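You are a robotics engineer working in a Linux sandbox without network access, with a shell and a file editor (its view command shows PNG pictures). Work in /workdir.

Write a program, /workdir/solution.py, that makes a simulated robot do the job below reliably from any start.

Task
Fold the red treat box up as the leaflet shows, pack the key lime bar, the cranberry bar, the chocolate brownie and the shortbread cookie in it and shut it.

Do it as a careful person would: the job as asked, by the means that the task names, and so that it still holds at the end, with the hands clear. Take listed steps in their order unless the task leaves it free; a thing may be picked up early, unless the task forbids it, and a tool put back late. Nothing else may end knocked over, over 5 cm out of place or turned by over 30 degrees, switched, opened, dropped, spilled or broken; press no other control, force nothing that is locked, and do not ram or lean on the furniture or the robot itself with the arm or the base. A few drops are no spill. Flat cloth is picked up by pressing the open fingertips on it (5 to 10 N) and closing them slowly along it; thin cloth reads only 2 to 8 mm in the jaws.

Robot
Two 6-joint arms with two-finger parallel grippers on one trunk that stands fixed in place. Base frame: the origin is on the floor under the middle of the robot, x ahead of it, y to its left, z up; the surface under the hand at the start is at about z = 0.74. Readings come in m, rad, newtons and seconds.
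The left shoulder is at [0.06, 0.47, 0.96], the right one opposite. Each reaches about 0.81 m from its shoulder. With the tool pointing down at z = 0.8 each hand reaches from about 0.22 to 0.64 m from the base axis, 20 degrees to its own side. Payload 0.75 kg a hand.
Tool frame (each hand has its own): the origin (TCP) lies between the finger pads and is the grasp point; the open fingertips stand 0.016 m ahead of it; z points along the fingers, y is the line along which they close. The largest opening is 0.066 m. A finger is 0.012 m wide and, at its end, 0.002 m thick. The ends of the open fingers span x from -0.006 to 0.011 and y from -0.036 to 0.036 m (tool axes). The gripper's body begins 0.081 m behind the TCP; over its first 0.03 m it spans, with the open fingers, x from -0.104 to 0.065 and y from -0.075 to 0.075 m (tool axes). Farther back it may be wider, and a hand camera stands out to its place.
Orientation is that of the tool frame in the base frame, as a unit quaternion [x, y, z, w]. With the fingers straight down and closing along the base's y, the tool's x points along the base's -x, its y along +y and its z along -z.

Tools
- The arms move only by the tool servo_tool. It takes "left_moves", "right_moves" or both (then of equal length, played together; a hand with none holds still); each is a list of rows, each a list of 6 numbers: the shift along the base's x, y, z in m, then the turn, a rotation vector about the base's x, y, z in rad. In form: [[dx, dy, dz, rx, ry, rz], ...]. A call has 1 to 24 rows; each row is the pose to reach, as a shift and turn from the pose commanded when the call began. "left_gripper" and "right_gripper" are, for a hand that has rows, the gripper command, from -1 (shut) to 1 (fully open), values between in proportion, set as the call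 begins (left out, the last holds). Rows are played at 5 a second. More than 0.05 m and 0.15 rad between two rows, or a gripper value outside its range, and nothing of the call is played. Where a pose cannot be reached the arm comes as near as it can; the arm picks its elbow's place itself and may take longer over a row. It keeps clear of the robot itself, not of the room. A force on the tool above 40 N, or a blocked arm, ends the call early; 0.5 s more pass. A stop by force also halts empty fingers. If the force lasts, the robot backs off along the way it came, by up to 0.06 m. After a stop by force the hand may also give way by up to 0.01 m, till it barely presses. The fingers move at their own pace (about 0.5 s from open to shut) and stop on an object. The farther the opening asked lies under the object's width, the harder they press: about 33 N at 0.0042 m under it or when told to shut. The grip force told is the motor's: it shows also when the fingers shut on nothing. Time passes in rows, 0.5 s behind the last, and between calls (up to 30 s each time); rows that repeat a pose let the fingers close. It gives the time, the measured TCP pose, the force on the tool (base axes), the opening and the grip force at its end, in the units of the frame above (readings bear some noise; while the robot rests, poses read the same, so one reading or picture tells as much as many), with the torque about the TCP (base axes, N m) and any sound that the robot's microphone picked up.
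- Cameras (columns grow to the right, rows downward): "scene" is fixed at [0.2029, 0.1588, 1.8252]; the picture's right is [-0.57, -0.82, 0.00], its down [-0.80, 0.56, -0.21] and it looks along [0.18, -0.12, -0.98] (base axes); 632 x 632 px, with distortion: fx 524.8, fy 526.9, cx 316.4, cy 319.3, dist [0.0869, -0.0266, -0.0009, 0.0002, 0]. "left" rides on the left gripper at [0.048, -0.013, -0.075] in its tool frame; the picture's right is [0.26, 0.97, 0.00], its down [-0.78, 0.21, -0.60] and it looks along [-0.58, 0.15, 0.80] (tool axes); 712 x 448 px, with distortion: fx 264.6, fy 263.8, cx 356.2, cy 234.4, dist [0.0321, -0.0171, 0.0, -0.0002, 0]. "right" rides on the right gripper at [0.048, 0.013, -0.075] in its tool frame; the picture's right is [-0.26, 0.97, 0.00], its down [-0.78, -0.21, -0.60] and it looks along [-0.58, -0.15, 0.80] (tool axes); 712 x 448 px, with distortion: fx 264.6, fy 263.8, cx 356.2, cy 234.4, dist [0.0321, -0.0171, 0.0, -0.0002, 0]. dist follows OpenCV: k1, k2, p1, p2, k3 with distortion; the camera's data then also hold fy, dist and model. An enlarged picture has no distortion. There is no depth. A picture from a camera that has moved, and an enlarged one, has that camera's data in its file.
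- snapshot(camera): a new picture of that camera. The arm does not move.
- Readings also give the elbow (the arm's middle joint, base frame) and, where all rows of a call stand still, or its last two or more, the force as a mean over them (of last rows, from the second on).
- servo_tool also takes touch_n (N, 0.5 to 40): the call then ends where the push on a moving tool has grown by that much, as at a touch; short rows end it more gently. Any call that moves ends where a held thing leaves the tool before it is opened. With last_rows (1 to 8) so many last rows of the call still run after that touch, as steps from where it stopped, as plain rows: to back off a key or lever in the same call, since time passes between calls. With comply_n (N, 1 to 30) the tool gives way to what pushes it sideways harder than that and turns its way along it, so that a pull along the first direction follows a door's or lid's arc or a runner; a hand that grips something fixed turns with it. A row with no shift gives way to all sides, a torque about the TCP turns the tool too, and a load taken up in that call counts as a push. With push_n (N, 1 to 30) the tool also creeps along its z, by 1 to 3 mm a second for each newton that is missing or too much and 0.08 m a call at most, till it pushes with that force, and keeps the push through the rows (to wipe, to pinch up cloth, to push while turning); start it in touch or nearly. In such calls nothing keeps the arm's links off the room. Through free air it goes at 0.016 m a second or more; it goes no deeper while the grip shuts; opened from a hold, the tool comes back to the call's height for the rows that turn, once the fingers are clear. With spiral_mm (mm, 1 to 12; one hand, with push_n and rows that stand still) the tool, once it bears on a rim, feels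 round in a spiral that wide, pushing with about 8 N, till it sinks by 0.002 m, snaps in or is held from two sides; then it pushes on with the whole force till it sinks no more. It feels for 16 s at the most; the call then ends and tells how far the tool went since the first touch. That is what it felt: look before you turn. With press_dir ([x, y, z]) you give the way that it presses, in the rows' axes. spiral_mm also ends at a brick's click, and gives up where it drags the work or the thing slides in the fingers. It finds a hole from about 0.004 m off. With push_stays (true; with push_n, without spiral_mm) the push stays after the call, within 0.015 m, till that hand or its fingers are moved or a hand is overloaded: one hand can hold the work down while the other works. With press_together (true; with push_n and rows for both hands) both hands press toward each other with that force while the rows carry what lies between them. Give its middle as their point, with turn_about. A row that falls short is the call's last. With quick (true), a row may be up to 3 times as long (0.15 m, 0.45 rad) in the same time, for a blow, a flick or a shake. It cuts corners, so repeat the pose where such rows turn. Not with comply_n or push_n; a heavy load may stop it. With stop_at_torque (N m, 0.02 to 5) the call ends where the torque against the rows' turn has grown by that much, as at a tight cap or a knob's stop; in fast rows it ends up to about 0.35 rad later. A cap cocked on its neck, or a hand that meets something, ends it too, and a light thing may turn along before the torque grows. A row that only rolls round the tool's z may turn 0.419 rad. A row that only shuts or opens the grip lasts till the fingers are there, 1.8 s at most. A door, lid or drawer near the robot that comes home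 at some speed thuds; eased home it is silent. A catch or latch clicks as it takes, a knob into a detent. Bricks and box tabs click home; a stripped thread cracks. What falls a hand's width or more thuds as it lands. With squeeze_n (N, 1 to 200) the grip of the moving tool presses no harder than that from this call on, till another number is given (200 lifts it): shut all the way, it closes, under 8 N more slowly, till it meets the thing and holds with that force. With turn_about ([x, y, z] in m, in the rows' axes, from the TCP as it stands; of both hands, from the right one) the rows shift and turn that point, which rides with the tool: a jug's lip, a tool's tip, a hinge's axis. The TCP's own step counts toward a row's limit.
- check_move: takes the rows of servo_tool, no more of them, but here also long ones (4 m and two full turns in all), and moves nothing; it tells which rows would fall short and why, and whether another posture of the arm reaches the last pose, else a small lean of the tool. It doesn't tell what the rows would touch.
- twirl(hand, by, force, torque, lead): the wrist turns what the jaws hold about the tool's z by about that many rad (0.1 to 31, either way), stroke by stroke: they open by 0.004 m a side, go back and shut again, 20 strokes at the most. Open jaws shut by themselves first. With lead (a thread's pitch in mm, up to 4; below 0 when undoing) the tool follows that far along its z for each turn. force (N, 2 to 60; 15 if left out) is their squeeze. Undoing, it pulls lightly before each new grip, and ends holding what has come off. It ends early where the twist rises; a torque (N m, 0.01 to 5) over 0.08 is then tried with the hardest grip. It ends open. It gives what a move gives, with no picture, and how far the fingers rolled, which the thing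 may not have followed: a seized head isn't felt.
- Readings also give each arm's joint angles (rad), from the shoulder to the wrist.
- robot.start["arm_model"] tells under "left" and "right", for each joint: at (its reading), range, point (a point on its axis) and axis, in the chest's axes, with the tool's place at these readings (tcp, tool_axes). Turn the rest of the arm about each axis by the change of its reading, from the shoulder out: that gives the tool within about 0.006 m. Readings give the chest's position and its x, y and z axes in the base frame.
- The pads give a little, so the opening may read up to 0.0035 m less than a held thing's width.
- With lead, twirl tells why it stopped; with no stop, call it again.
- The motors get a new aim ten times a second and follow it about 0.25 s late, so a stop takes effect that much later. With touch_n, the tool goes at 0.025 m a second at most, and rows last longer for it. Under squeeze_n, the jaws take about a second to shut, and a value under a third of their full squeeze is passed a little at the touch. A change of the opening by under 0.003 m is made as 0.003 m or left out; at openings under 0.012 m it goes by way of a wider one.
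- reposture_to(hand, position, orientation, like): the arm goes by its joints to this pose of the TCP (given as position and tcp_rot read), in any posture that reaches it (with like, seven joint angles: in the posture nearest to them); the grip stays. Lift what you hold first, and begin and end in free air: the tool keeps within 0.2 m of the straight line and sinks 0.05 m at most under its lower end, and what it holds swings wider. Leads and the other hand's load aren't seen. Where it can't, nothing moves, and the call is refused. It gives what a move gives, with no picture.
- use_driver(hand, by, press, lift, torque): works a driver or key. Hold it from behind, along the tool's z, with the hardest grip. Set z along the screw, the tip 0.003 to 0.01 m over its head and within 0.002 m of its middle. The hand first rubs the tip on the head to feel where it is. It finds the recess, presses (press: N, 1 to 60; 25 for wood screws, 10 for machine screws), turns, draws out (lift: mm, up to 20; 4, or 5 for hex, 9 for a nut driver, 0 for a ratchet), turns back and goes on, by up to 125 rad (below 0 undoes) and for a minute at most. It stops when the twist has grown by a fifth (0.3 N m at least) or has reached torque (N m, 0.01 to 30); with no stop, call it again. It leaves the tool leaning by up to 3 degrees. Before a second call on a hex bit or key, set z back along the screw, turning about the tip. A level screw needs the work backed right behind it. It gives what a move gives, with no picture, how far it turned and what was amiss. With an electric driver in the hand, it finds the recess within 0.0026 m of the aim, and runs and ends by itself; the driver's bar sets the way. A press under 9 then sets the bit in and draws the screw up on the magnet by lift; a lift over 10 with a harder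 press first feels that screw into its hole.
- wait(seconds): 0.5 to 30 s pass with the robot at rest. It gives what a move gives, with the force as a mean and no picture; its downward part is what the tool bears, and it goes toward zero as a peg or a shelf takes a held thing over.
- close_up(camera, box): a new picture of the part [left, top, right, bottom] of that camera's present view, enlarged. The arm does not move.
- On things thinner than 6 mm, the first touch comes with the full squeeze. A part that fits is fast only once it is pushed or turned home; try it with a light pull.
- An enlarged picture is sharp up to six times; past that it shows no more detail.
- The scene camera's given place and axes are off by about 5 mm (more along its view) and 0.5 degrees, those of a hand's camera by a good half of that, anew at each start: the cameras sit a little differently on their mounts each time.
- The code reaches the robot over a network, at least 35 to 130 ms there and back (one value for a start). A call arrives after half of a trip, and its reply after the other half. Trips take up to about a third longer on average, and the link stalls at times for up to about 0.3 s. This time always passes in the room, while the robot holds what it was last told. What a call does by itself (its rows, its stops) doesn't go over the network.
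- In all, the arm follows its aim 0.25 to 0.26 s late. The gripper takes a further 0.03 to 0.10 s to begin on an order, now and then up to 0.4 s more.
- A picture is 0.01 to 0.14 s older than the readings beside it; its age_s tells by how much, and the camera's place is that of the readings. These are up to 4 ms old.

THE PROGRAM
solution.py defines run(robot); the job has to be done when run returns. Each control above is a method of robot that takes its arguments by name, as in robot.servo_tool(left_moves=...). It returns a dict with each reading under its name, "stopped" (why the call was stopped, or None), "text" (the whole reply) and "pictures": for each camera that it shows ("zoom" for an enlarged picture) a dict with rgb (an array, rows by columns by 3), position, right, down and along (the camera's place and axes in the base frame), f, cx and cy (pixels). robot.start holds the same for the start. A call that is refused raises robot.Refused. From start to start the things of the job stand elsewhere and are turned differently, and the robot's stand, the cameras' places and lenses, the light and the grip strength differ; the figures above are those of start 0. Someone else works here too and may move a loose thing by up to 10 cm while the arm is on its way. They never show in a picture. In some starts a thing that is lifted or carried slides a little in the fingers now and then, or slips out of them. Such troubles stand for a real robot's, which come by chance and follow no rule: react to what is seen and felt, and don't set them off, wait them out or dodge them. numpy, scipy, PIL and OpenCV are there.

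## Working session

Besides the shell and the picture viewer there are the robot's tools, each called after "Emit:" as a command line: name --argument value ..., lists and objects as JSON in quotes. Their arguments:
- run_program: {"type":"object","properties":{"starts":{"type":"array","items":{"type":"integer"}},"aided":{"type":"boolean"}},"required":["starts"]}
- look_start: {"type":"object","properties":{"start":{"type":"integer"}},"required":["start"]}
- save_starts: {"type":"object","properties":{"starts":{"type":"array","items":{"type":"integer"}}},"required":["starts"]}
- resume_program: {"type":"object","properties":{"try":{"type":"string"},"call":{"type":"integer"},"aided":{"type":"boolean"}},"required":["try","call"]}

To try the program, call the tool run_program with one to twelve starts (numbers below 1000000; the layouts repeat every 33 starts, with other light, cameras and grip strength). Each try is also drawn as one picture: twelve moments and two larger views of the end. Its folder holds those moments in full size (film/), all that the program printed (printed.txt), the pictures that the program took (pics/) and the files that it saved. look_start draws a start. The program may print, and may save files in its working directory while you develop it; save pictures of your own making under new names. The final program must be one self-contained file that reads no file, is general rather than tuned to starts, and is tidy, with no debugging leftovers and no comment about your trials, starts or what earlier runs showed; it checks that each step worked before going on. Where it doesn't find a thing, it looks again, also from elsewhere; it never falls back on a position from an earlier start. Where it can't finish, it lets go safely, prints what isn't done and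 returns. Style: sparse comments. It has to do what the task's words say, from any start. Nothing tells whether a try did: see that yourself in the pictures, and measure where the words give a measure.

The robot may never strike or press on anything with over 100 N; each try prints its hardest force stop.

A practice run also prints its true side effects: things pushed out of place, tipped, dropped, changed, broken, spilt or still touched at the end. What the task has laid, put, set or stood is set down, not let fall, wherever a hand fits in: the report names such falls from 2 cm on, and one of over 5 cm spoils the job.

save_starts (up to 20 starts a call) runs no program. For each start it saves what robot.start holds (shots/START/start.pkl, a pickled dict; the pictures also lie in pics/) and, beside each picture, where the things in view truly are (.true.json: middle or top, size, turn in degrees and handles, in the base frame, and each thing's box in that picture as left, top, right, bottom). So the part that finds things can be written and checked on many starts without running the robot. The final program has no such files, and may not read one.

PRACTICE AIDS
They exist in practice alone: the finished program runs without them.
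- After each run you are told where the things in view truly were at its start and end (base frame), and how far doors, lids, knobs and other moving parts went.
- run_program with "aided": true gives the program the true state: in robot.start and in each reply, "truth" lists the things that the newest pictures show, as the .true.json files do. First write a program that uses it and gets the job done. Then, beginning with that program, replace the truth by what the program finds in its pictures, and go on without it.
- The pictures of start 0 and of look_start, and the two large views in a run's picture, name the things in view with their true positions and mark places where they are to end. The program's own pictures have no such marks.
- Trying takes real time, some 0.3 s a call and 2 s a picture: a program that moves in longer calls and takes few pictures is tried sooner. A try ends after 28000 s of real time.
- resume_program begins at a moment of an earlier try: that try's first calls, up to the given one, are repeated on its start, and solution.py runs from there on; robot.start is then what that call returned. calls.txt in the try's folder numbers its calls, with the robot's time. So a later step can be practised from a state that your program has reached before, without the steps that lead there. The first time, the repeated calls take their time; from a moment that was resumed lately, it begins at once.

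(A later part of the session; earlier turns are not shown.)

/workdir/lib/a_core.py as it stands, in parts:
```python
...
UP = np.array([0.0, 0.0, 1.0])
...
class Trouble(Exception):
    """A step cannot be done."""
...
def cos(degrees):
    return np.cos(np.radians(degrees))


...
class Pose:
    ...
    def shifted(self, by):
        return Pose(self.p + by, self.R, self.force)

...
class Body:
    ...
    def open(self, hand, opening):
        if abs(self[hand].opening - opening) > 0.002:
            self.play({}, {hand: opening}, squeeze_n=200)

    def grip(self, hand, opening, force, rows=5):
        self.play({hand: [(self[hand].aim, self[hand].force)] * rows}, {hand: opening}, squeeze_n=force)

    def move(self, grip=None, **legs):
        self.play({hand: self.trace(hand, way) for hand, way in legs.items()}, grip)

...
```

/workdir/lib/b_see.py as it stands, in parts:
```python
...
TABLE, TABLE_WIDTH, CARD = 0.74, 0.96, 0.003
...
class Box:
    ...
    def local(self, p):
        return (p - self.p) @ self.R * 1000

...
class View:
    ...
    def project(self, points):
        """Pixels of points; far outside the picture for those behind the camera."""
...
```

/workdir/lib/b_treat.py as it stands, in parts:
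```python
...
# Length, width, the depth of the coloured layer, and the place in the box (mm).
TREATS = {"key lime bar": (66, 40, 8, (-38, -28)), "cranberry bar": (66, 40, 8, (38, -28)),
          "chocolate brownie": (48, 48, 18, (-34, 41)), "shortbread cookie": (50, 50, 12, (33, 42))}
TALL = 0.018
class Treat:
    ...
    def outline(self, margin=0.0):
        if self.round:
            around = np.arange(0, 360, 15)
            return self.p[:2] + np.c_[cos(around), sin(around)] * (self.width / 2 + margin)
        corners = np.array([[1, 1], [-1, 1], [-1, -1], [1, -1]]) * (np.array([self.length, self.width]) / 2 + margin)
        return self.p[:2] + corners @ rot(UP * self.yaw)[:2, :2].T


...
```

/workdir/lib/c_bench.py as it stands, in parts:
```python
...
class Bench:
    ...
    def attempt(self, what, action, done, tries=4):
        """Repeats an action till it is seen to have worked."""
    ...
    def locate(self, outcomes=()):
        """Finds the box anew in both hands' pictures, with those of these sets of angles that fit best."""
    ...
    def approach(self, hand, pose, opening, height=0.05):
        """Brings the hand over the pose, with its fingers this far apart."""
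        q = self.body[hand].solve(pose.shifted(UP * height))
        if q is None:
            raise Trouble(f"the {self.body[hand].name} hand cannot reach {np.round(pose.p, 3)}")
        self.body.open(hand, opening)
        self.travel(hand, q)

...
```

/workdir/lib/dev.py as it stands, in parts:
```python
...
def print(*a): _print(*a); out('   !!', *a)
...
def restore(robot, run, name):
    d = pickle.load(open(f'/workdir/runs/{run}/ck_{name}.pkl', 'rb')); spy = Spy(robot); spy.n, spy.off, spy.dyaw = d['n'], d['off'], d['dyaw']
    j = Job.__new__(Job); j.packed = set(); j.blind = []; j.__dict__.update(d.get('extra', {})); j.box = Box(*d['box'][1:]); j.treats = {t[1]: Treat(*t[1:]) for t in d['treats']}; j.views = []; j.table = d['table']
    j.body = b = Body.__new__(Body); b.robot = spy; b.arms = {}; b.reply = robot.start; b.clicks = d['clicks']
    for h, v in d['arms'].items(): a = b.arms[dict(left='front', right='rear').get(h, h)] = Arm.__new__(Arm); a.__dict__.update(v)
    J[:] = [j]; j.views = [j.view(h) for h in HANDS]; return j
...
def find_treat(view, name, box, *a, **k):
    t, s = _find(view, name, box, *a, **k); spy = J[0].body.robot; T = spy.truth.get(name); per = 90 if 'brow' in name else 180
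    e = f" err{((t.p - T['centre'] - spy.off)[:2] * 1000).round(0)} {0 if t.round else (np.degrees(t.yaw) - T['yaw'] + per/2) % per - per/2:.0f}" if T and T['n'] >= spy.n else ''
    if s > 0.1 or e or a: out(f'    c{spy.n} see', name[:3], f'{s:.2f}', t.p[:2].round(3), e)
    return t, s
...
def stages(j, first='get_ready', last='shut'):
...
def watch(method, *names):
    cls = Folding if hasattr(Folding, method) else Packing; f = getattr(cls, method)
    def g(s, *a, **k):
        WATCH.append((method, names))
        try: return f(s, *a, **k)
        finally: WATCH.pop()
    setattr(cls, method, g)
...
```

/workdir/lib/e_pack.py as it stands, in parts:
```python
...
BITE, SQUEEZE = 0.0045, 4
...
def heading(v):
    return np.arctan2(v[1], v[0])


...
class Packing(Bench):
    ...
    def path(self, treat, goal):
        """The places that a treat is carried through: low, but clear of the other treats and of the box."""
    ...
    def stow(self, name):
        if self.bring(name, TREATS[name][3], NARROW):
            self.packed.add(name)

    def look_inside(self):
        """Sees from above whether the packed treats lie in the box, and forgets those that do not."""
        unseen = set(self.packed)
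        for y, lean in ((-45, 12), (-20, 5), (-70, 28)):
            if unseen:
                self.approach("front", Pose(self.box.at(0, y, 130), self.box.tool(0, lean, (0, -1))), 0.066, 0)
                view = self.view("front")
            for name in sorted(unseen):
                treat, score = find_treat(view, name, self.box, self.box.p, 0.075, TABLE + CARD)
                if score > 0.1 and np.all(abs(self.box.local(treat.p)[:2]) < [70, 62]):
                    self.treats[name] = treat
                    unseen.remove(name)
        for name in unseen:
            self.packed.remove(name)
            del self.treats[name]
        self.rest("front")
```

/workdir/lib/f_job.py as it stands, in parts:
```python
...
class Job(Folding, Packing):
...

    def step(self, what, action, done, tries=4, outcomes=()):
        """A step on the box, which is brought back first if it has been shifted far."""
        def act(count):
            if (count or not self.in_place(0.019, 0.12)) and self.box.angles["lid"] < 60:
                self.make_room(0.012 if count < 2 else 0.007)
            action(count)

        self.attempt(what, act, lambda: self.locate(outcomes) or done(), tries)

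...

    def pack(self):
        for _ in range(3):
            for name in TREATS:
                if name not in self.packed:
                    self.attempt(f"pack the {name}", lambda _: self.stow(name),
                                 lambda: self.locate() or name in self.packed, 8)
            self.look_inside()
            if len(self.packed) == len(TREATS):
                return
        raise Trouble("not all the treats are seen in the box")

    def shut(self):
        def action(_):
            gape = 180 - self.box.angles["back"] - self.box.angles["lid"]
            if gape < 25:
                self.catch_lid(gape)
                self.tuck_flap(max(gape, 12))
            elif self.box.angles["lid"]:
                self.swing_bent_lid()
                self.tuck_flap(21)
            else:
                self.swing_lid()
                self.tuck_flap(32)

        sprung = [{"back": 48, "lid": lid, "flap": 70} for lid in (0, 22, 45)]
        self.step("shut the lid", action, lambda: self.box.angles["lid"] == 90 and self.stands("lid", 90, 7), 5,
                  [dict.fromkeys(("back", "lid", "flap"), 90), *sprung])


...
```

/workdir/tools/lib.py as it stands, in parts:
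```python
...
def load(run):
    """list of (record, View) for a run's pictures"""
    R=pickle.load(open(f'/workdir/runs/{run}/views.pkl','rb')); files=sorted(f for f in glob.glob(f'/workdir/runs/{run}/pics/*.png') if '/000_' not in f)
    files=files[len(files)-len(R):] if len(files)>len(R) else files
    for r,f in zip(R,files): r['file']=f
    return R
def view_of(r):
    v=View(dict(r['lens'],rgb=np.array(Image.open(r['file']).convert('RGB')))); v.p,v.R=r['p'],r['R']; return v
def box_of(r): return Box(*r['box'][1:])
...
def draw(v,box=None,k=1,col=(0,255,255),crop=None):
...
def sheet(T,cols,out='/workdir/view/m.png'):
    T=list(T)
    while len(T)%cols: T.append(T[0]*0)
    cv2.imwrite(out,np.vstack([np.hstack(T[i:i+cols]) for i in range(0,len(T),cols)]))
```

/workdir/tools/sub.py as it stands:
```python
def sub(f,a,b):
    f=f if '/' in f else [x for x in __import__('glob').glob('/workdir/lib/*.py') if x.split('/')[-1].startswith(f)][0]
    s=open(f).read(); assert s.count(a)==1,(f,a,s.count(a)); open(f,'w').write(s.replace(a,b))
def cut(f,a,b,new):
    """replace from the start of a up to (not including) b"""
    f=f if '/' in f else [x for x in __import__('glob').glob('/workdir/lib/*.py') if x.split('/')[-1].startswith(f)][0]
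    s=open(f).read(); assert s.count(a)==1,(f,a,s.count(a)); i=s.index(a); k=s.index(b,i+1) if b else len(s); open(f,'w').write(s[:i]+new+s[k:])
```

```bash
cd /workdir && cat > /tmp/li.py <<'E'
import sys; sys.path.insert(0,'/workdir/tools')
from lib import *
T=[]
for run in ('068_start89','068_start95','068_start55','068_start59'):
    r=[r for r in load(run) if r['who']=='look_inside'][0]; v=view_of(r); b=box_of(r); im=draw(v,b,2); o=''
    for n in TREATS:
        t,s=find_treat(v,n,b,b.p,0.075,TABLE+CARD); px=v.project(np.c_[t.outline(),np.full(len(t.outline()),TABLE+CARD+TALL)])
        cv2.polylines(im,[np.round((px+0.5)*2-0.5).astype(np.int32)],True,(255,255,0),1,cv2.LINE_AA); o+=f' {n[:3]} {b.local(t.p)[:2].round(0)}'
    print(run,o,'cam',b.local(v.p).round(0)); T.append(im[150:850,330:1100])
sheet(T,2)
E
python3 /tmp/li.py
```

```text
068_start89  key [-39. -31.] cra [ 38. -32.] cho [-34.  41.] sho [36. 45.] cam [  17. -111.  211.]
068_start95  key [-37. -26.] cra [ 42. -38.] cho [-31.  36.] sho [35. 42.] cam [  15. -108.  212.]
068_start55  key [-37. -31.] cra [ 44. -27.] cho [-32.  38.] sho [34. 44.] cam [  13. -103.  211.]
068_start59  key [-36. -20.] cra [ 43. -32.] cho [-34.  41.] sho [37. 43.] cam [  15. -105.  210.]
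```

View /workdir/view/m.png

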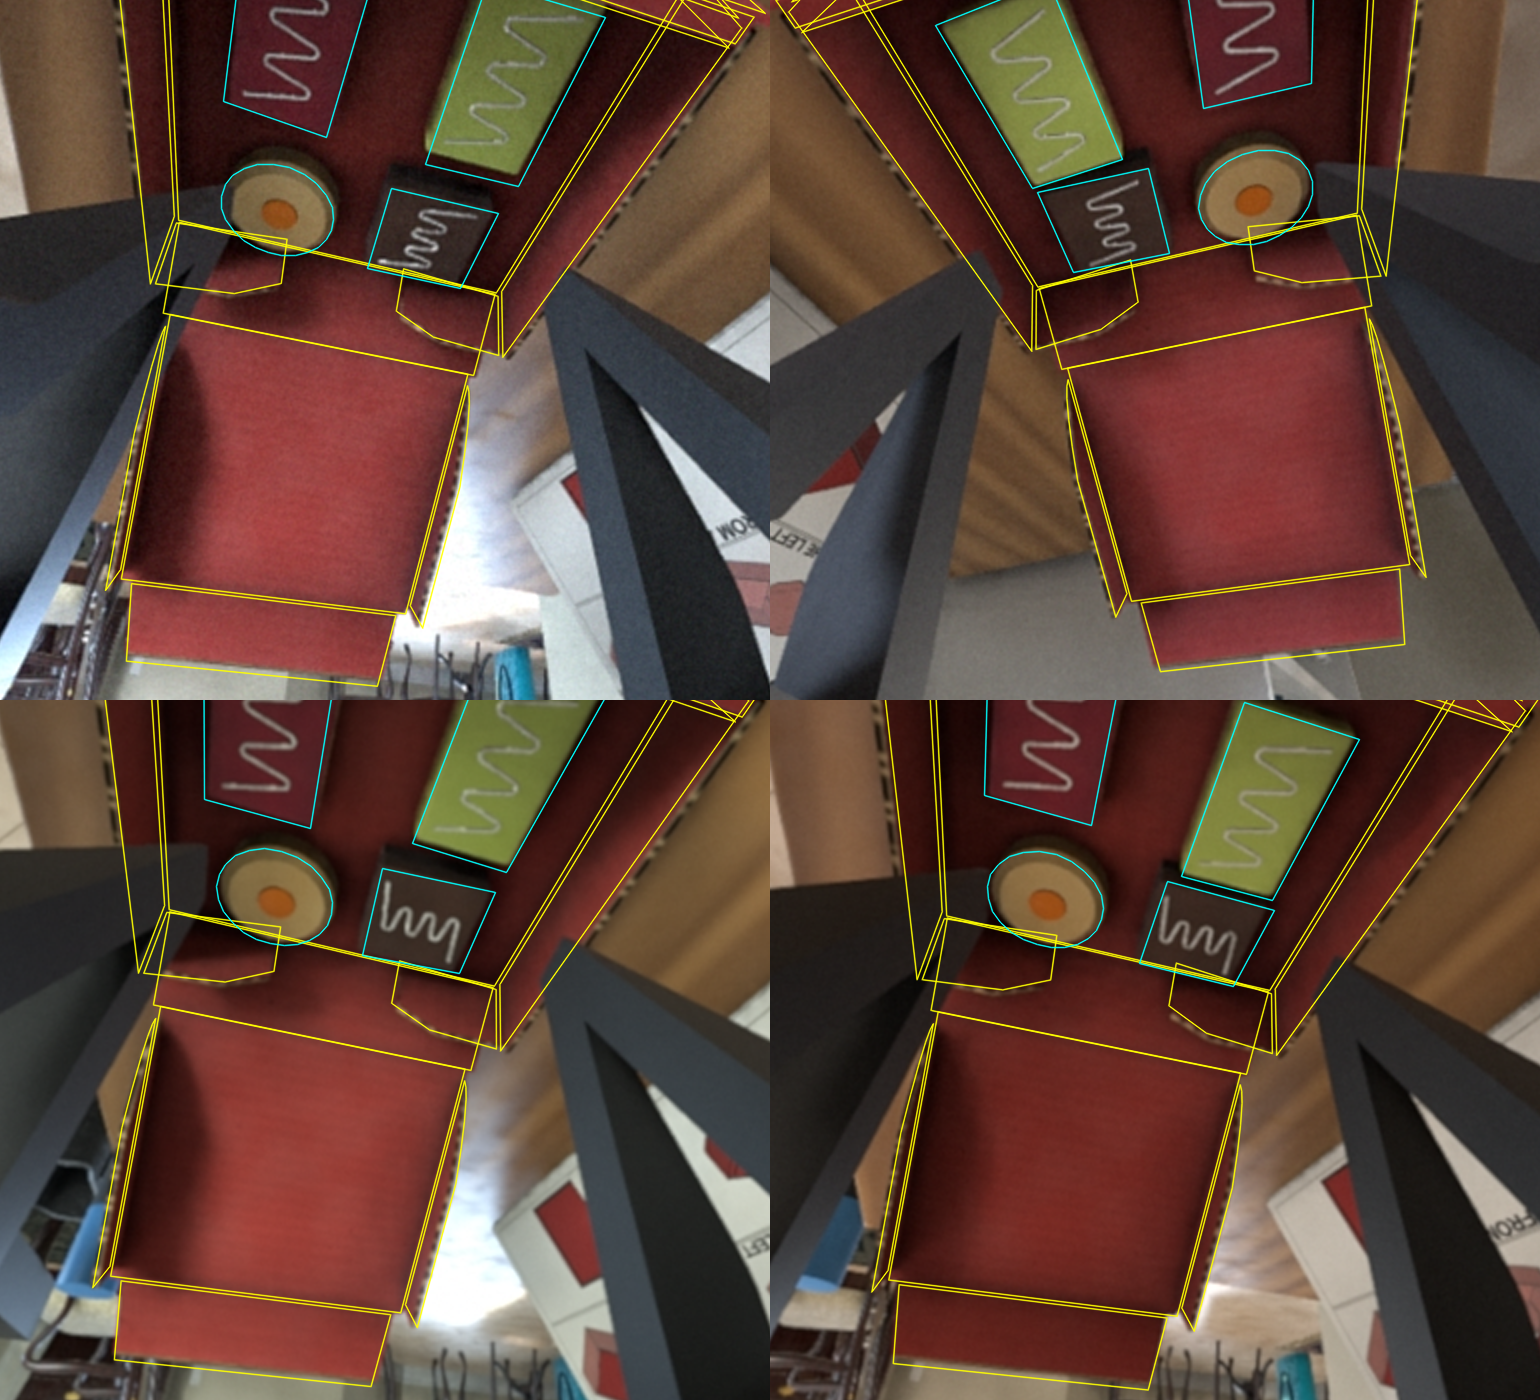

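```bash
cd /workdir && grep -B6 -A8 "cannot reach" runs/068_start60/dev.txt | cut -c1-140 | head -30; for r in runs/068_start*; do echo "$(basename $r): $(grep -E '^c[0-9]+ t[0-9]+ [A-Z]' $r/dev.txt | sed 's/^c[0-9]* t[0-9]* //' | grep -E 'SLIDE|WING IN|ASIDE' | sort | uniq -c | tr -s ' \n' ' ') | prise fails $(grep -c 'prise.*False' $r/dev.txt) | $(grep -E 'gauge|seam' $r/dev.txt | awk '{printf "%s=%s ",$2,$3}')"; done | cut -c1-330
```

```text
    prise near side False 64/11/25 46/1/17 46/1/26 41/1/26 38/0/35 38/0/34 40/0/9
   c107 t155 box(-3,-4,-2.0) mm0.019 [0,10]  err(-0,-1,0.5)
    prise near side True 55/10/24 55/10/23 55/10/28 55/16/29 47/14/27 47/14/28 44/8/10
   c121 t186 box(-10,-2,-2.3) mm0.019 [7,10] ns=10 err(-1,-1,0.7)
[ck 121: call 121]
c121 t186 FOLD THE FAR SIDE UP
   !! fold the far side up: the left hand cannot reach [0.536 0.112 0.751]
   c132 t202 box(-10,-2,-2.3) mm0.019 [10,11] ns=10 err(-1,-0,0.7)
    gauge fs 9
   !! fold the far side up: the left hand cannot reach [0.536 0.113 0.751]
   c143 t219 box(-10,-3,-2.3) mm0.018 [8,10] ns=10 err(-1,-0,0.7)
    gauge fs 6
[ck 143: call 143]
c143 t219 SLIDE THE BOX INTO PLACE
   c156 t238 box(-1,-1,-0.7) mm0.017 [8,12]  err(0,0,0.1)
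   c175 t274 box(-0,-4,0.2) mm0.022 [11,95] ns=10 fs=90 ffe=-26 err(-0,-1,0.2)
    gauge fs 93
[ck 175: call 175]
068_start128:  2 SLIDE THE BOX INTO PLACE  | prise fails 1 | fs=93 ns=96 ffe=58 ffe=-21 nfe=70 nfe=-30 ffe=86 nfe=88 fbe=116 fbe=-21 nbe=120 nbe=-33 fbe=90 nbe=94 front=48 top=63 front=93 fw=102 fw=102 nw=102 nw=102 flap=66 back=42 lid=105 
068_start161:  2 SLIDE THE BOX INTO PLACE  | prise fails 0 | fs=93 ns=96 ffe=66 ffe=-24 nfe=72 nfe=-27 ffe=86 nfe=88 fbe=108 fbe=-24 nbe=114 nbe=-27 fbe=92 nbe=94 front=48 top=63 front=93 fw=102 fw=102 nw=111 nw=111 flap=66 back=42 lid=105 
068_start53:  1 MOVE THE SHORTBREAD COOKIE ASIDE 2 SLIDE THE BOX INTO PLACE  | prise fails 4 | fs=93 ns=96 ffe=74 ffe=-24 nfe=68 nfe=-18 ffe=88 nfe=90 fbe=104 fbe=-24 nbe=108 nbe=-18 fbe=90 nbe=94 front=48 top=60 front=93 fw=108 fw=108 nw=111 nw=102 flap=66 back=42 lid=105 
068_start54:  3 SLIDE THE BOX INTO PLACE  | prise fails 2 | fs=99 ns=93 ffe=72 ffe=-39 nfe=72 nfe=-24 ffe=90 nfe=88 fbe=108 fbe=-39 nbe=112 nbe=-18 fbe=92 nbe=94 front=51 top=63 front=93 fw=99 fw=99 nw=102 nw=102 flap=78 back=42 lid=105 
068_start55:  2 SLIDE THE BOX INTO PLACE  | prise fails 1 | fs=93 ns=96 ffe=72 ffe=-18 nfe=68 nfe=-18 ffe=86 nfe=90 fbe=100 fbe=-21 nbe=112 nbe=-15 fbe=90 nbe=94 front=48 top=63 front=90 fw=105 fw=105 nw=102 nw=102 flap=66 back=42 lid=105 
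068_start56:  2 SLIDE THE BOX INTO PLACE  | prise fails 5 | fs=93 ns=93 ffe=66 ffe=-18 nfe=68 nfe=-15 ffe=86 nfe=90 fbe=102 fbe=-18 nbe=110 nbe=-15 fbe=90 nbe=92 front=48 top=63 front=96 fw=105 fw=105 nw=111 nw=111 flap=66 back=39 lid=105 
068_start57:  1 MOVE THE CRANBERRY BAR ASIDE 1 SLIDE THE BOX INTO PLACE  | prise fails 2 | fs=96 ns=93 ffe=72 ffe=-36 nfe=68 nfe=-18 ffe=88 nfe=92 fbe=108 fbe=-36 nbe=114 nbe=-18 fbe=90 nbe=92 front=48 top=60 front=93 fw=102 fw=102 nw=111 nw=111 flap=81 back=39 lid=105 
068_start59:  1 SLIDE THE BOX INTO PLACE  | prise fails 0 | fs=93 ns=96 ffe=70 ffe=-21 nfe=56 nfe=-24 ffe=88 nfe=88 fbe=108 fbe=-21 nbe=110 nbe=-24 fbe=92 nbe=92 front=48 top=63 front=90 fw=99 fw=99 nw=111 nw=111 flap=78 back=39 lid=105 
068_start60:  2 SLIDE THE BOX INTO PLACE  | prise fails 1 | fs=9 fs=6 fs=93 ns=96 ffe=72 ffe=-24 nfe=70 nfe=-21 ffe=84 nfe=88 fbe=106 fbe=-24 nbe=112 nbe=-18 fbe=88 nbe=94 front=48 top=63 front=93 fw=102 fw=102 nw=111 nw=111 flap=57 back=39 lid=105 
068_start61:  1 MOVE THE KEY LIME BAR ASIDE 2 SLIDE THE BOX INTO PLACE  | prise fails 4 | fs=93 ns=93 ffe=64 ffe=-24 nfe=66 nfe=-15 ffe=86 nfe=90 fbe=112 fbe=-27 nbe=124 nbe=-12 fbe=88 nbe=94 front=48 top=63 front=96 fw=102 fw=102 nw=111 nw=111 flap=63 back=39 lid=105 
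068_start89:  1 SLIDE THE BOX INTO PLACE  | prise fails 0 | fs=93 ns=96 ffe=70 ffe=-30 nfe=74 nfe=-24 ffe=86 nfe=86 fbe=104 fbe=-27 nbe=110 nbe=-24 fbe=90 nbe=92 front=48 top=60 front=90 fw=105 fw=105 nw=111 nw=111 flap=66 back=42 lid=90 
068_start95:  2 SLIDE THE BOX INTO PLACE  | prise fails 1 | fs=96 ns=96 ffe=72 ffe=-33 nfe=70 nfe=-30 ffe=86 nfe=86 fbe=110 fbe=-33 nbe=108 nbe=-30 fbe=92 nbe=96 front=48 top=66 front=93 fw=99 fw=99 nw=102 nw=99 flap=66 back=42 lid=87 
```

```bash
cd /workdir && for r in runs/068_start{53,56,61,54,57}; do echo $r; grep -E '^    prise' $r/dev.txt | cut -c1-110; done
```

```text
runs/068_start53
    prise far side False 61/10/24 60/10/12 60/10/24 60/13/26 41/0/30 41/0/30 41/3/26
    prise far side True 59/10/25 59/10/15 59/10/26 59/16/27 53/11/24 44/16/25 44/15/23
    prise near side True 56/10/24 56/10/23 56/10/27 56/13/30 46/11/26 46/16/28 45/15/8
    prise inner True 46/10/24 46/10/24 46/10/27 46/13/27 44/14/29 44/14/29 36/16/13
    prise far wing False 61/10/26 61/10/15 61/10/27 60/13/26 38/0/32 37/0/33 40/2/29
    prise far wing True 61/9/26 61/10/17 61/10/27 60/16/26 49/9/21 42/9/24 41/8/24
    prise near wing False 60/10/26 53/10/22 53/10/30 53/12/30 38/0/24 38/0/25 39/0/8
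    prise near wing False 62/10/29 43/1/20 43/0/28 39/1/27 36/0/35 36/0/34 38/0/10
    prise near wing True 56/10/27 55/9/25 55/10/28 55/13/30 52/10/27 49/11/26 42/6/11
    prise flap True 58/10/26 58/10/24 58/10/30 58/16/31 51/11/28 43/12/28 42/8/13
runs/068_start56
    prise far side False 64/10/24 63/10/14 63/10/25 62/13/25 42/0/32 42/0/31 41/2/25
    prise far side False 62/10/23 62/10/13 62/10/25 62/16/25 39/0/28 39/0/26 42/2/25
    prise far side True 61/10/24 60/10/15 60/10/26 60/13/24 56/12/28 56/11/27 46/12/20
    prise near side False 61/10/23 56/10/22 56/10/28 56/13/28 42/0/24 42/0/24 43/0/9
    prise near side False 59/10/24 54/9/21 54/10/27 54/16/29 42/0/25 42/0/26 40/0/7
    prise near side True 54/10/25 53/10/24 53/10/28 53/13/26 49/11/27 49/11/28 45/13/10
    prise inner True 50/10/21 50/9/22 50/10/28 50/13/27 48/13/29 48/13/29 35/15/12
    prise far wing False 60/10/26 60/10/16 60/10/27 60/13/26 38/0/34 38/0/32 40/2/26
    prise far wing True 60/10/26 60/9/15 59/10/25 59/16/26 49/12/27 43/9/24 42/8/24
    prise near wing True 57/9/26 56/10/26 56/10/29 56/13/30 45/11/26 44/12/27 42/7/11
    prise flap True 57/10/28 57/10/25 57/10/29 57/13/29 46/12/28 44/12/29 43/8/10
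runs/068_start61
    prise far side False 63/10/24 62/10/14 62/10/24 62/13/24 39/0/31 39/0/30 41/2/25
    prise far side True 60/10/24 60/10/14 60/10/24 60/16/24 51/9/22 44/14/24 44/14/22
    prise near side False 60/9/23 55/10/23 55/10/26 54/12/27 39/0/23 39/0/24 41/0/7
    prise near side False 64/10/25 45/1/19 45/1/26 41/0/26 39/0/33 39/0/33 41/0/8
    prise near side True 55/10/25 55/10/21 54/10/30 54/13/31 53/11/30 53/10/30 40/0/9
    prise inner True 50/10/22 50/10/20 50/10/27 50/13/28 46/8/30 42/16/31 35/13/11
    prise far wing False 60/9/26 60/10/16 60/10/29 60/12/27 37/0/32 37/0/32 39/2/26
    prise far wing True 57/10/26 57/10/15 57/10/26 56/16/26 42/9/23 42/9/24 42/7/24
    prise near wing True 56/10/26 55/10/26 55/10/29 55/13/30 44/10/27 43/11/28 41/7/13
    prise flap True 59/10/27 59/10/26 59/10/29 59/13/30 47/12/26 44/12/27 42/9/11
runs/068_start54
    prise far side False 57/10/26 56/10/14 56/10/26 56/13/27 39/0/31 39/0/30 41/2/28
    prise far side True 60/10/26 60/9/14 60/10/25 60/16/27 54/10/22 45/9/26 45/9/24
    prise near side True 57/9/23 57/10/23 57/10/30 57/13/30 47/10/28 46/11/28 45/15/12
    prise inner True 49/10/25 48/10/24 48/10/29 48/13/28 47/12/29 43/16/28 39/12/12
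    prise far wing False 60/10/22 60/10/14 60/10/26 59/13/26 37/0/31 37/0/30 39/2/24
    prise far wing True 60/10/24 60/9/14 60/10/26 59/16/25 51/13/24 43/9/23 42/7/24
    prise near wing True 53/10/21 52/10/20 52/10/28 52/13/27 43/11/30 43/10/31 41/5/10
    prise flap True 56/10/24 56/10/21 56/10/29 56/12/29 44/11/28 43/11/29 41/6/10
runs/068_start57
    prise far side False 62/10/26 62/10/14 62/10/24 62/12/26 42/0/31 42/0/30 40/2/26
    prise far side True 61/10/26 60/10/15 60/10/25 60/16/26 47/10/21 45/16/25 44/15/23
    prise near side True 58/10/23 56/10/23 56/10/28 56/13/28 46/15/27 46/16/30 45/14/9
    prise inner True 48/10/23 48/10/23 48/10/28 48/13/29 45/12/31 44/13/31 36/12/13
    prise far wing False 61/10/28 60/10/15 60/10/26 60/12/27 37/0/32 37/0/32 39/1/26
    prise far wing True 60/10/27 59/10/16 59/10/27 59/16/26 48/10/23 41/9/24 41/8/24
    prise near wing True 55/10/27 54/10/27 54/10/29 54/13/28 43/10/25 43/10/26 42/7/12
    prise flap True 58/10/27 57/10/26 57/9/26 57/13/27 45/10/26 44/12/27 42/6/11
```

```bash
cd /workdir && cp -r lib old/lib_068 && cat > /tmp/ed2.py <<'E'
import sys; sys.path.insert(0,'/workdir/tools')
from sub import *
sub('b_t','''(66, 40, 8, (-38, -28)), "cranberry bar": (66, 40, 8, (38, -28)),
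          "chocolate brownie": (48, 48, 18, (-34, 41)), "shortbread cookie": (50, 50, 12, (33, 42))}''',
'''(66, 40, 8, (-40, -27)), "cranberry bar": (66, 40, 8, (36, -27)),
          "chocolate brownie": (48, 48, 18, (-36, 43)), "shortbread cookie": (50, 50, 12, (32, 42))}''')
sub('f_','def step(self, what, action, done, tries=4, outcomes=()):','def step(self, what, action, done, tries=5, outcomes=()):')
sub('e_','''    def look_inside(self):''','''    def draw_back(self, name):
        """Shifts a bar in the box away from the front wall, where the lid's flap has to go."""
        treat, way = self.treats[name], self.box.way(0, 1)
        grasp = self.grasp(treat, 0 if np.cos(treat.yaw - heading(way)) > 0 else 180, 5, 0)
        goal = grasp.shifted(way * (-25 - self.box.local(treat.p)[1]) / 1000)
        self.approach("front", grasp, treat.width + 0.01, 0.08)
        self.body.move(front=[(grasp.shifted(UP * 0.024), 0.02), (grasp, 0.006)])
        self.body.grip("front", 0, SQUEEZE, 12)
        self.body.move(front=[(pose, 0.003) for pose in (grasp.shifted(UP * 0.003), goal.shifted(UP * 0.003), goal)])
        self.body.open("front", treat.width + 0.009)
        self.body.move(front=[(goal.shifted(UP * 0.024), 0.008), goal.shifted(UP * 0.08)])

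    def look_inside(self):''')
cut('f_','    def pack(self):','    def shut(self):','''    def pack(self):
        for _ in range(4):
            for name in TREATS:
                if name not in self.packed:
                    self.attempt(f"pack the {name}", lambda _: self.stow(name),
                                 lambda: self.locate() or name in self.packed, 8)
            self.look_inside()
            forward = [name for name in sorted(self.packed) if self.box.local(self.treats[name].p)[1] < -30]
            for name in forward:
                self.attempt(f"draw the {name} back", lambda _: self.draw_back(name), lambda: self.locate() or True)
            if len(self.packed) == len(TREATS) and not forward:
                break
        if len(self.packed) < len(TREATS):
            raise Trouble("not all the treats are seen in the box")

''')
E
python3 /tmp/ed2.py; grep -n "ck shut\|see cho.*0.4[0-9]* *0.0" runs/068_start89/dev.txt runs/068_start95/dev.txt | tail -4
cat > exp/back.py <<'E'
watch('draw_back', 'front')
def run(robot):
    r = '068_start89' if robot.start['clock'] < 1000 else '068_start95'
    j = restore(robot, r, 'shut'); stages(j, 'pack', 'shut')
E
./mk exp/back.py; grep -n "SHUT THE" runs/068_start89/dev.txt runs/068_start95/dev.txt
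```

```text
runs/068_start89/dev.txt:147:    c462 see cho 0.70 [0.463 0.059]  err[ 2. -1.] 1
runs/068_start89/dev.txt:151:[ck shut: call 463]
runs/068_start95/dev.txt:235:[ck shut: call 663]
runs/068_start89/dev.txt:153:c463 t899 SHUT THE LID
runs/068_start95/dev.txt:237:c663 t1191 SHUT THE LID
```

Emit:
resume_program --try "068_start89" --call 463 --aided true

```text
start 89: the program ran to its end; ended at 1200 s after 208 calls; force stops 0; side effects: none; picture: runs/069_start89/film.png
truly, at the start (base frame, m): red treat box middle [0.409, 0.093, 0.741], turned 166.0 degrees; key lime bar middle [0.37, 0.394, 0.749], turned 153.0 degrees; red treat box inside top [0.409, 0.091, 0.743], turned 166.0 degrees; cranberry bar middle [0.494, 0.35, 0.749], turned -138.0 degrees; chocolate brownie middle [0.679, 0.306, 0.749], turned 147.0 degrees; shortbread cookie middle [0.489, -0.384, 0.749], turned 28.0 degrees; red treat box lid middle [0.36, -0.107, 0.741], turned to 0.0 degrees (shut 90.0, open 0.0); red treat box back wall middle [0.384, -0.01, 0.741], turned to -0.0 degrees (shut 90.0, open 0.0); red treat box right lid wing middle [0.261, -0.086, 0.741], turned to 0.0 degrees (shut 90.0, open 0.0); red treat box right back ear middle [0.277, 0.018, 0.741], turned to 0.0 degrees (shut 90.0, open 0.0); red treat box left lid wing middle [0.456, -0.134, 0.741], turned to 0.0 degrees (shut 90.0, open 0.0); red treat box lid flap middle [0.336, -0.2, 0.741], turned to 0.0 degrees (shut 90.0, open 0.0); red treat box left back ear middle [0.491, -0.036, 0.741], turned to 0.0 degrees (shut 90.0, open 0.0); red treat box right side middle [0.302, 0.12, 0.741], turned to 0.0 degrees (shut 90.0, open 0.0); red treat box right front ear middle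 [0.328, 0.224, 0.741], turned to -0.0 degrees (shut 90.0, open 0.0); red treat box left side middle [0.517, 0.066, 0.741], turned to 0.0 degrees (shut 90.0, open 0.0)
truly, at the end (base frame, m): red treat box middle [0.421, 0.084, 0.741], turned -176.0 degrees; red treat box wall top middle [0.416, 0.162, 0.789], turned to 93.8 degrees (shut 90.0, open 0.0); red treat box lid flap middle [0.416, 0.155, 0.783], turned to 93.2 degrees (shut 90.0, open 0.0); red treat box front wall middle [0.416, 0.165, 0.766], turned to 89.4 degrees (shut 90.0, open 0.0); red treat box lid middle [0.422, 0.078, 0.796], turned to 85.4 degrees (shut 90.0, open 0.0); red treat box left lid wing middle [0.521, 0.088, 0.8], turned to -9.6 degrees (shut 90.0, open 0.0); red treat box right lid wing middle [0.34, 0.077, 0.778], turned to 93.2 degrees (shut 90.0, open 0.0); red treat box right side middle [0.335, 0.078, 0.766], turned to 89.7 degrees (shut 90.0, open 0.0); red treat box left side middle [0.508, 0.09, 0.766], turned to 89.5 degrees (shut 90.0, open 0.0); flashlight battery middle [0.545, 0.662, 0.889], turned -90.0 degrees; red treat box back wall middle [0.427, 0.002, 0.766], turned to 89.5 degrees (shut 90.0, open 0.0)
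truly, parts that move: red treat box lid turns from 90 (shut) to 0 (open) degrees: 0 at the start, -1.3 to 90 on the way, 85.4 at the end; red treat box back wall turns from 90 (shut) to 0 (open) degrees: -0 at the start, -1 to 90.5 on the way, 89.5 at the end; red treat box right lid wing turns from 90 (shut) to 0 (open) degrees: 0 at the start, 0 to 166 on the way, 93.2 at the end; red treat box right back ear turns from 90 (shut) to 0 (open) degrees: 0 at the start, -50.5 to 157.9 on the way, 89.7 at the end; red treat box left lid wing turns from 90 (shut) to 0 (open) degrees: 0 at the start, -9.6 to 7.4 on the way, -9.6 at the end; red treat box lid flap turns from 90 (shut) to 0 (open) degrees: 0 at the start, 0 to 116.5 on the way, 93.2 at the end; red treat box left back ear turns from 90 (shut) to 0 (open) degrees: 0 at the start, -64.4 to 152 on the way, 89.5 at the end; red treat box right side turns from 90 (shut) to 0 (open) degrees: 0 at the start, 0 to 152.3 on the way, 89.7 at the end
shut the lid: could not slide the box into place
DONE shut c671 t1200
```

```bash
cd /workdir; cut -c1-170 runs/069_start89/dev.txt | head -70
```

```text
    c467 see cho 0.69 [0.464 0.061]  err[ 2. -0.] 4
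    c467 see cra 0.34 [0.383 0.126]  err[-1. -1.] 0
    c467 see key 0.72 [0.461 0.135]  err[ 1. -0.] 0
    c467 see sho 0.63 [0.395 0.048]  err[-1. -0.] 0
[ck 468: call 468]
c468 t903 DRAW THE CRANBERRY BAR BACK
   c471 draw_back f w49.9 g0.0 [ 67. -32.   9.] [ 18. -30.   8.] e [2. 1. 1.] F [-2.  1.  4.] front=89.4 box(1,-7,0.6)
   c473 draw_back f w39.3 g5.0 [ 63. -33.   6.] [ 24. -32.   6.] e [ 3. -0. -2.] F [-2.  1.  4.] front=89.4 box(1,-7,0.6)
    c474 grip w39.3 g5.0
   c475 draw_back f w39.1 g4.6 [ 60. -27.   7.] [ 21. -25.   7.] e [ 0. -1. -1.] F [ 6. -7.  2.] front=89.4 box(1,-7,0.6)
   c478 draw_back f w49.2 g0.1 [ 64. -24.  89.] [ 15. -23.  89.] e [-1.  1.  1.] F [-0. -1. -4.] front=89.4 box(1,-7,0.6)
   c483 t918 box(-9,-18,5.8) mm0.121 [95,95] ns=90 fs=91 nfe=90 ffe=90 front=89 top=94 inner=85 flap=68 nw=93 err(-0,-1,-0.3)
[ck 483: call 483]
c483 t918 DRAW THE KEY LIME BAR BACK
   c486 draw_back f w49.9 g0.0 [-10. -28.   4.] [-60. -28.   3.] e [ 5.  0. -4.] F [ 1. -1.  3.] front=89.4 box(-0,-1,-0.3)
   c488 draw_back f w39.3 g4.3 [-15. -28.   4.] [-54. -28.   3.] e [ 5.  0. -4.] F [ 3. -3.  4.] front=89.4 box(-0,-1,-0.3)
    c489 grip w39.3 g4.3
   c490 draw_back f w39.3 g4.0 [-19. -24.   5.] [-58. -24.   5.] e [ 1.  1. -3.] F [ 7. -9.  2.] front=89.4 box(-0,-1,-0.3)
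   c493 draw_back f w49.2 g0.0 [-14. -26.  90.] [-63. -26.  91.] e [ 1. -1.  3.] F [-0.  0. -5.] front=89.4 box(-0,-1,-0.3)
   c498 t935 box(-9,-17,5.8) mm0.124 [95,95] ns=90 fs=91 nfe=90 ffe=90 front=89 top=94 inner=85 flap=68 nw=93 err(-1,-1,-0.3)
    c500 see cho 0.66 [0.462 0.062]  err[ 2. -0.] 0
    c500 see cra 0.34 [0.383 0.117]  err[-1. -4.] -1
    c500 see key 0.66 [0.461 0.132]  err[ 1. -1.] -1
    c500 see sho 0.57 [0.392 0.048]  err[-2. -0.] 0
[ck shut: call 501]
[ck 501: call 501]
c501 t940 SHUT THE LID
[ck 501: call 501]
c501 t940 SLIDE THE BOX INTO PLACE
   c510 t952 box(-8,-5,6.2) mm0.131 [95,95] ns=90 fs=91 nfe=90 ffe=90 front=89 top=94 inner=85 flap=68 nw=93 err(-0,-1,0.3)
   c519 t965 box(-8,-4,6.1) mm0.131 [95,95] ns=90 fs=91 nfe=90 ffe=90 front=89 top=94 inner=85 flap=68 nw=93 err(-0,-1,0.4)
   c528 t978 box(-8,-4,5.9) mm0.132 [95,95] ns=90 fs=91 nfe=90 ffe=90 front=89 top=94 inner=85 flap=68 nw=93 err(-1,-1,0.5)
   c537 t992 box(-7,-5,5.5) mm0.133 [95,95] ns=90 fs=91 nfe=90 ffe=90 front=89 top=94 inner=85 flap=68 nw=93 err(-2,-1,0.0)
   c546 t1005 box(-8,-5,5.4) mm0.130 [95,95] ns=90 fs=91 nfe=90 ffe=90 front=89 top=94 inner=85 flap=68 nw=93 err(0,-2,0.0)
   c555 t1018 box(-6,-5,5.2) mm0.131 [95,95] ns=90 fs=91 nfe=90 ffe=90 front=89 top=94 inner=85 flap=68 nw=93 err(-1,-2,0.3)
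   c564 t1031 box(-7,-4,5.2) mm0.135 [95,95] ns=90 fs=91 nfe=90 ffe=90 front=89 top=94 inner=85 flap=68 nw=93 err(-1,-1,0.3)
   c573 t1044 box(-6,-5,4.9) mm0.129 [95,95] ns=90 fs=91 nfe=90 ffe=90 front=89 top=94 inner=85 flap=68 nw=93 err(-1,-1,0.6)
   !! shut the lid: could not slide the box into place
   c575 t1044 box(-6,-5,5.5) mm0.188 [95,95] ns=90 fs=91 nfe=90 ffe=90 front=89 top=94 inner=85 flap=68 nw=93 err(-1,-0,-0.0)
[ck 575: call 575]
c575 t1044 SLIDE THE BOX INTO PLACE
   c584 t1058 box(-6,-2,5.4) mm0.190 [95,95] ns=90 fs=91 nfe=90 ffe=90 front=89 top=94 inner=85 flap=68 nw=93 err(-1,-2,-0.9)
   c593 t1070 box(-3,-2,5.6) mm0.195 [95,95] ns=90 fs=91 nfe=90 ffe=90 front=89 top=94 inner=85 flap=68 nw=93 err(-1,-1,-0.1)
   c602 t1084 box(-4,0,5.2) mm0.183 [95,95] fs=91 nfe=90 ffe=90 front=89 top=94 inner=85 flap=68 nw=93 err(-1,-1,-0.7)
   c611 t1096 box(-3,-0,4.9) mm0.157 [95,95] fs=91 nfe=90 ffe=90 front=89 top=94 inner=85 flap=68 nw=93 err(-1,-2,-0.4)
   c620 t1109 box(-3,0,4.5) mm0.135 [95,95] fs=91 nfe=90 ffe=90 front=89 top=94 inner=85 flap=68 nw=93 err(-0,-1,0.0)
   c629 t1122 box(-3,-0,4.3) mm0.134 [95,95] fs=91 nfe=90 ffe=90 front=89 top=94 inner=85 flap=68 nw=93 err(-0,-2,0.2)
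   c638 t1135 box(-3,-1,4.4) mm0.132 [95,95] fs=91 nfe=90 ffe=90 front=89 top=94 inner=85 flap=68 nw=93 err(-1,-1,0.1)
   c647 t1148 box(-3,0,3.9) mm0.136 [95,95] ns=90 nfe=90 ffe=90 front=89 top=94 inner=85 flap=68 nw=93 err(-1,-1,0.5)
   c671 t1200 box(-5,-6,4.3) mm0.108 [95,95] ns=90 fs=90 nfe=90 ffe=90 front=89 top=94 inner=85 lid=85 flap=93 nw=93 fw=-10 err(-1,1,0.2)
    gauge lid 87
```

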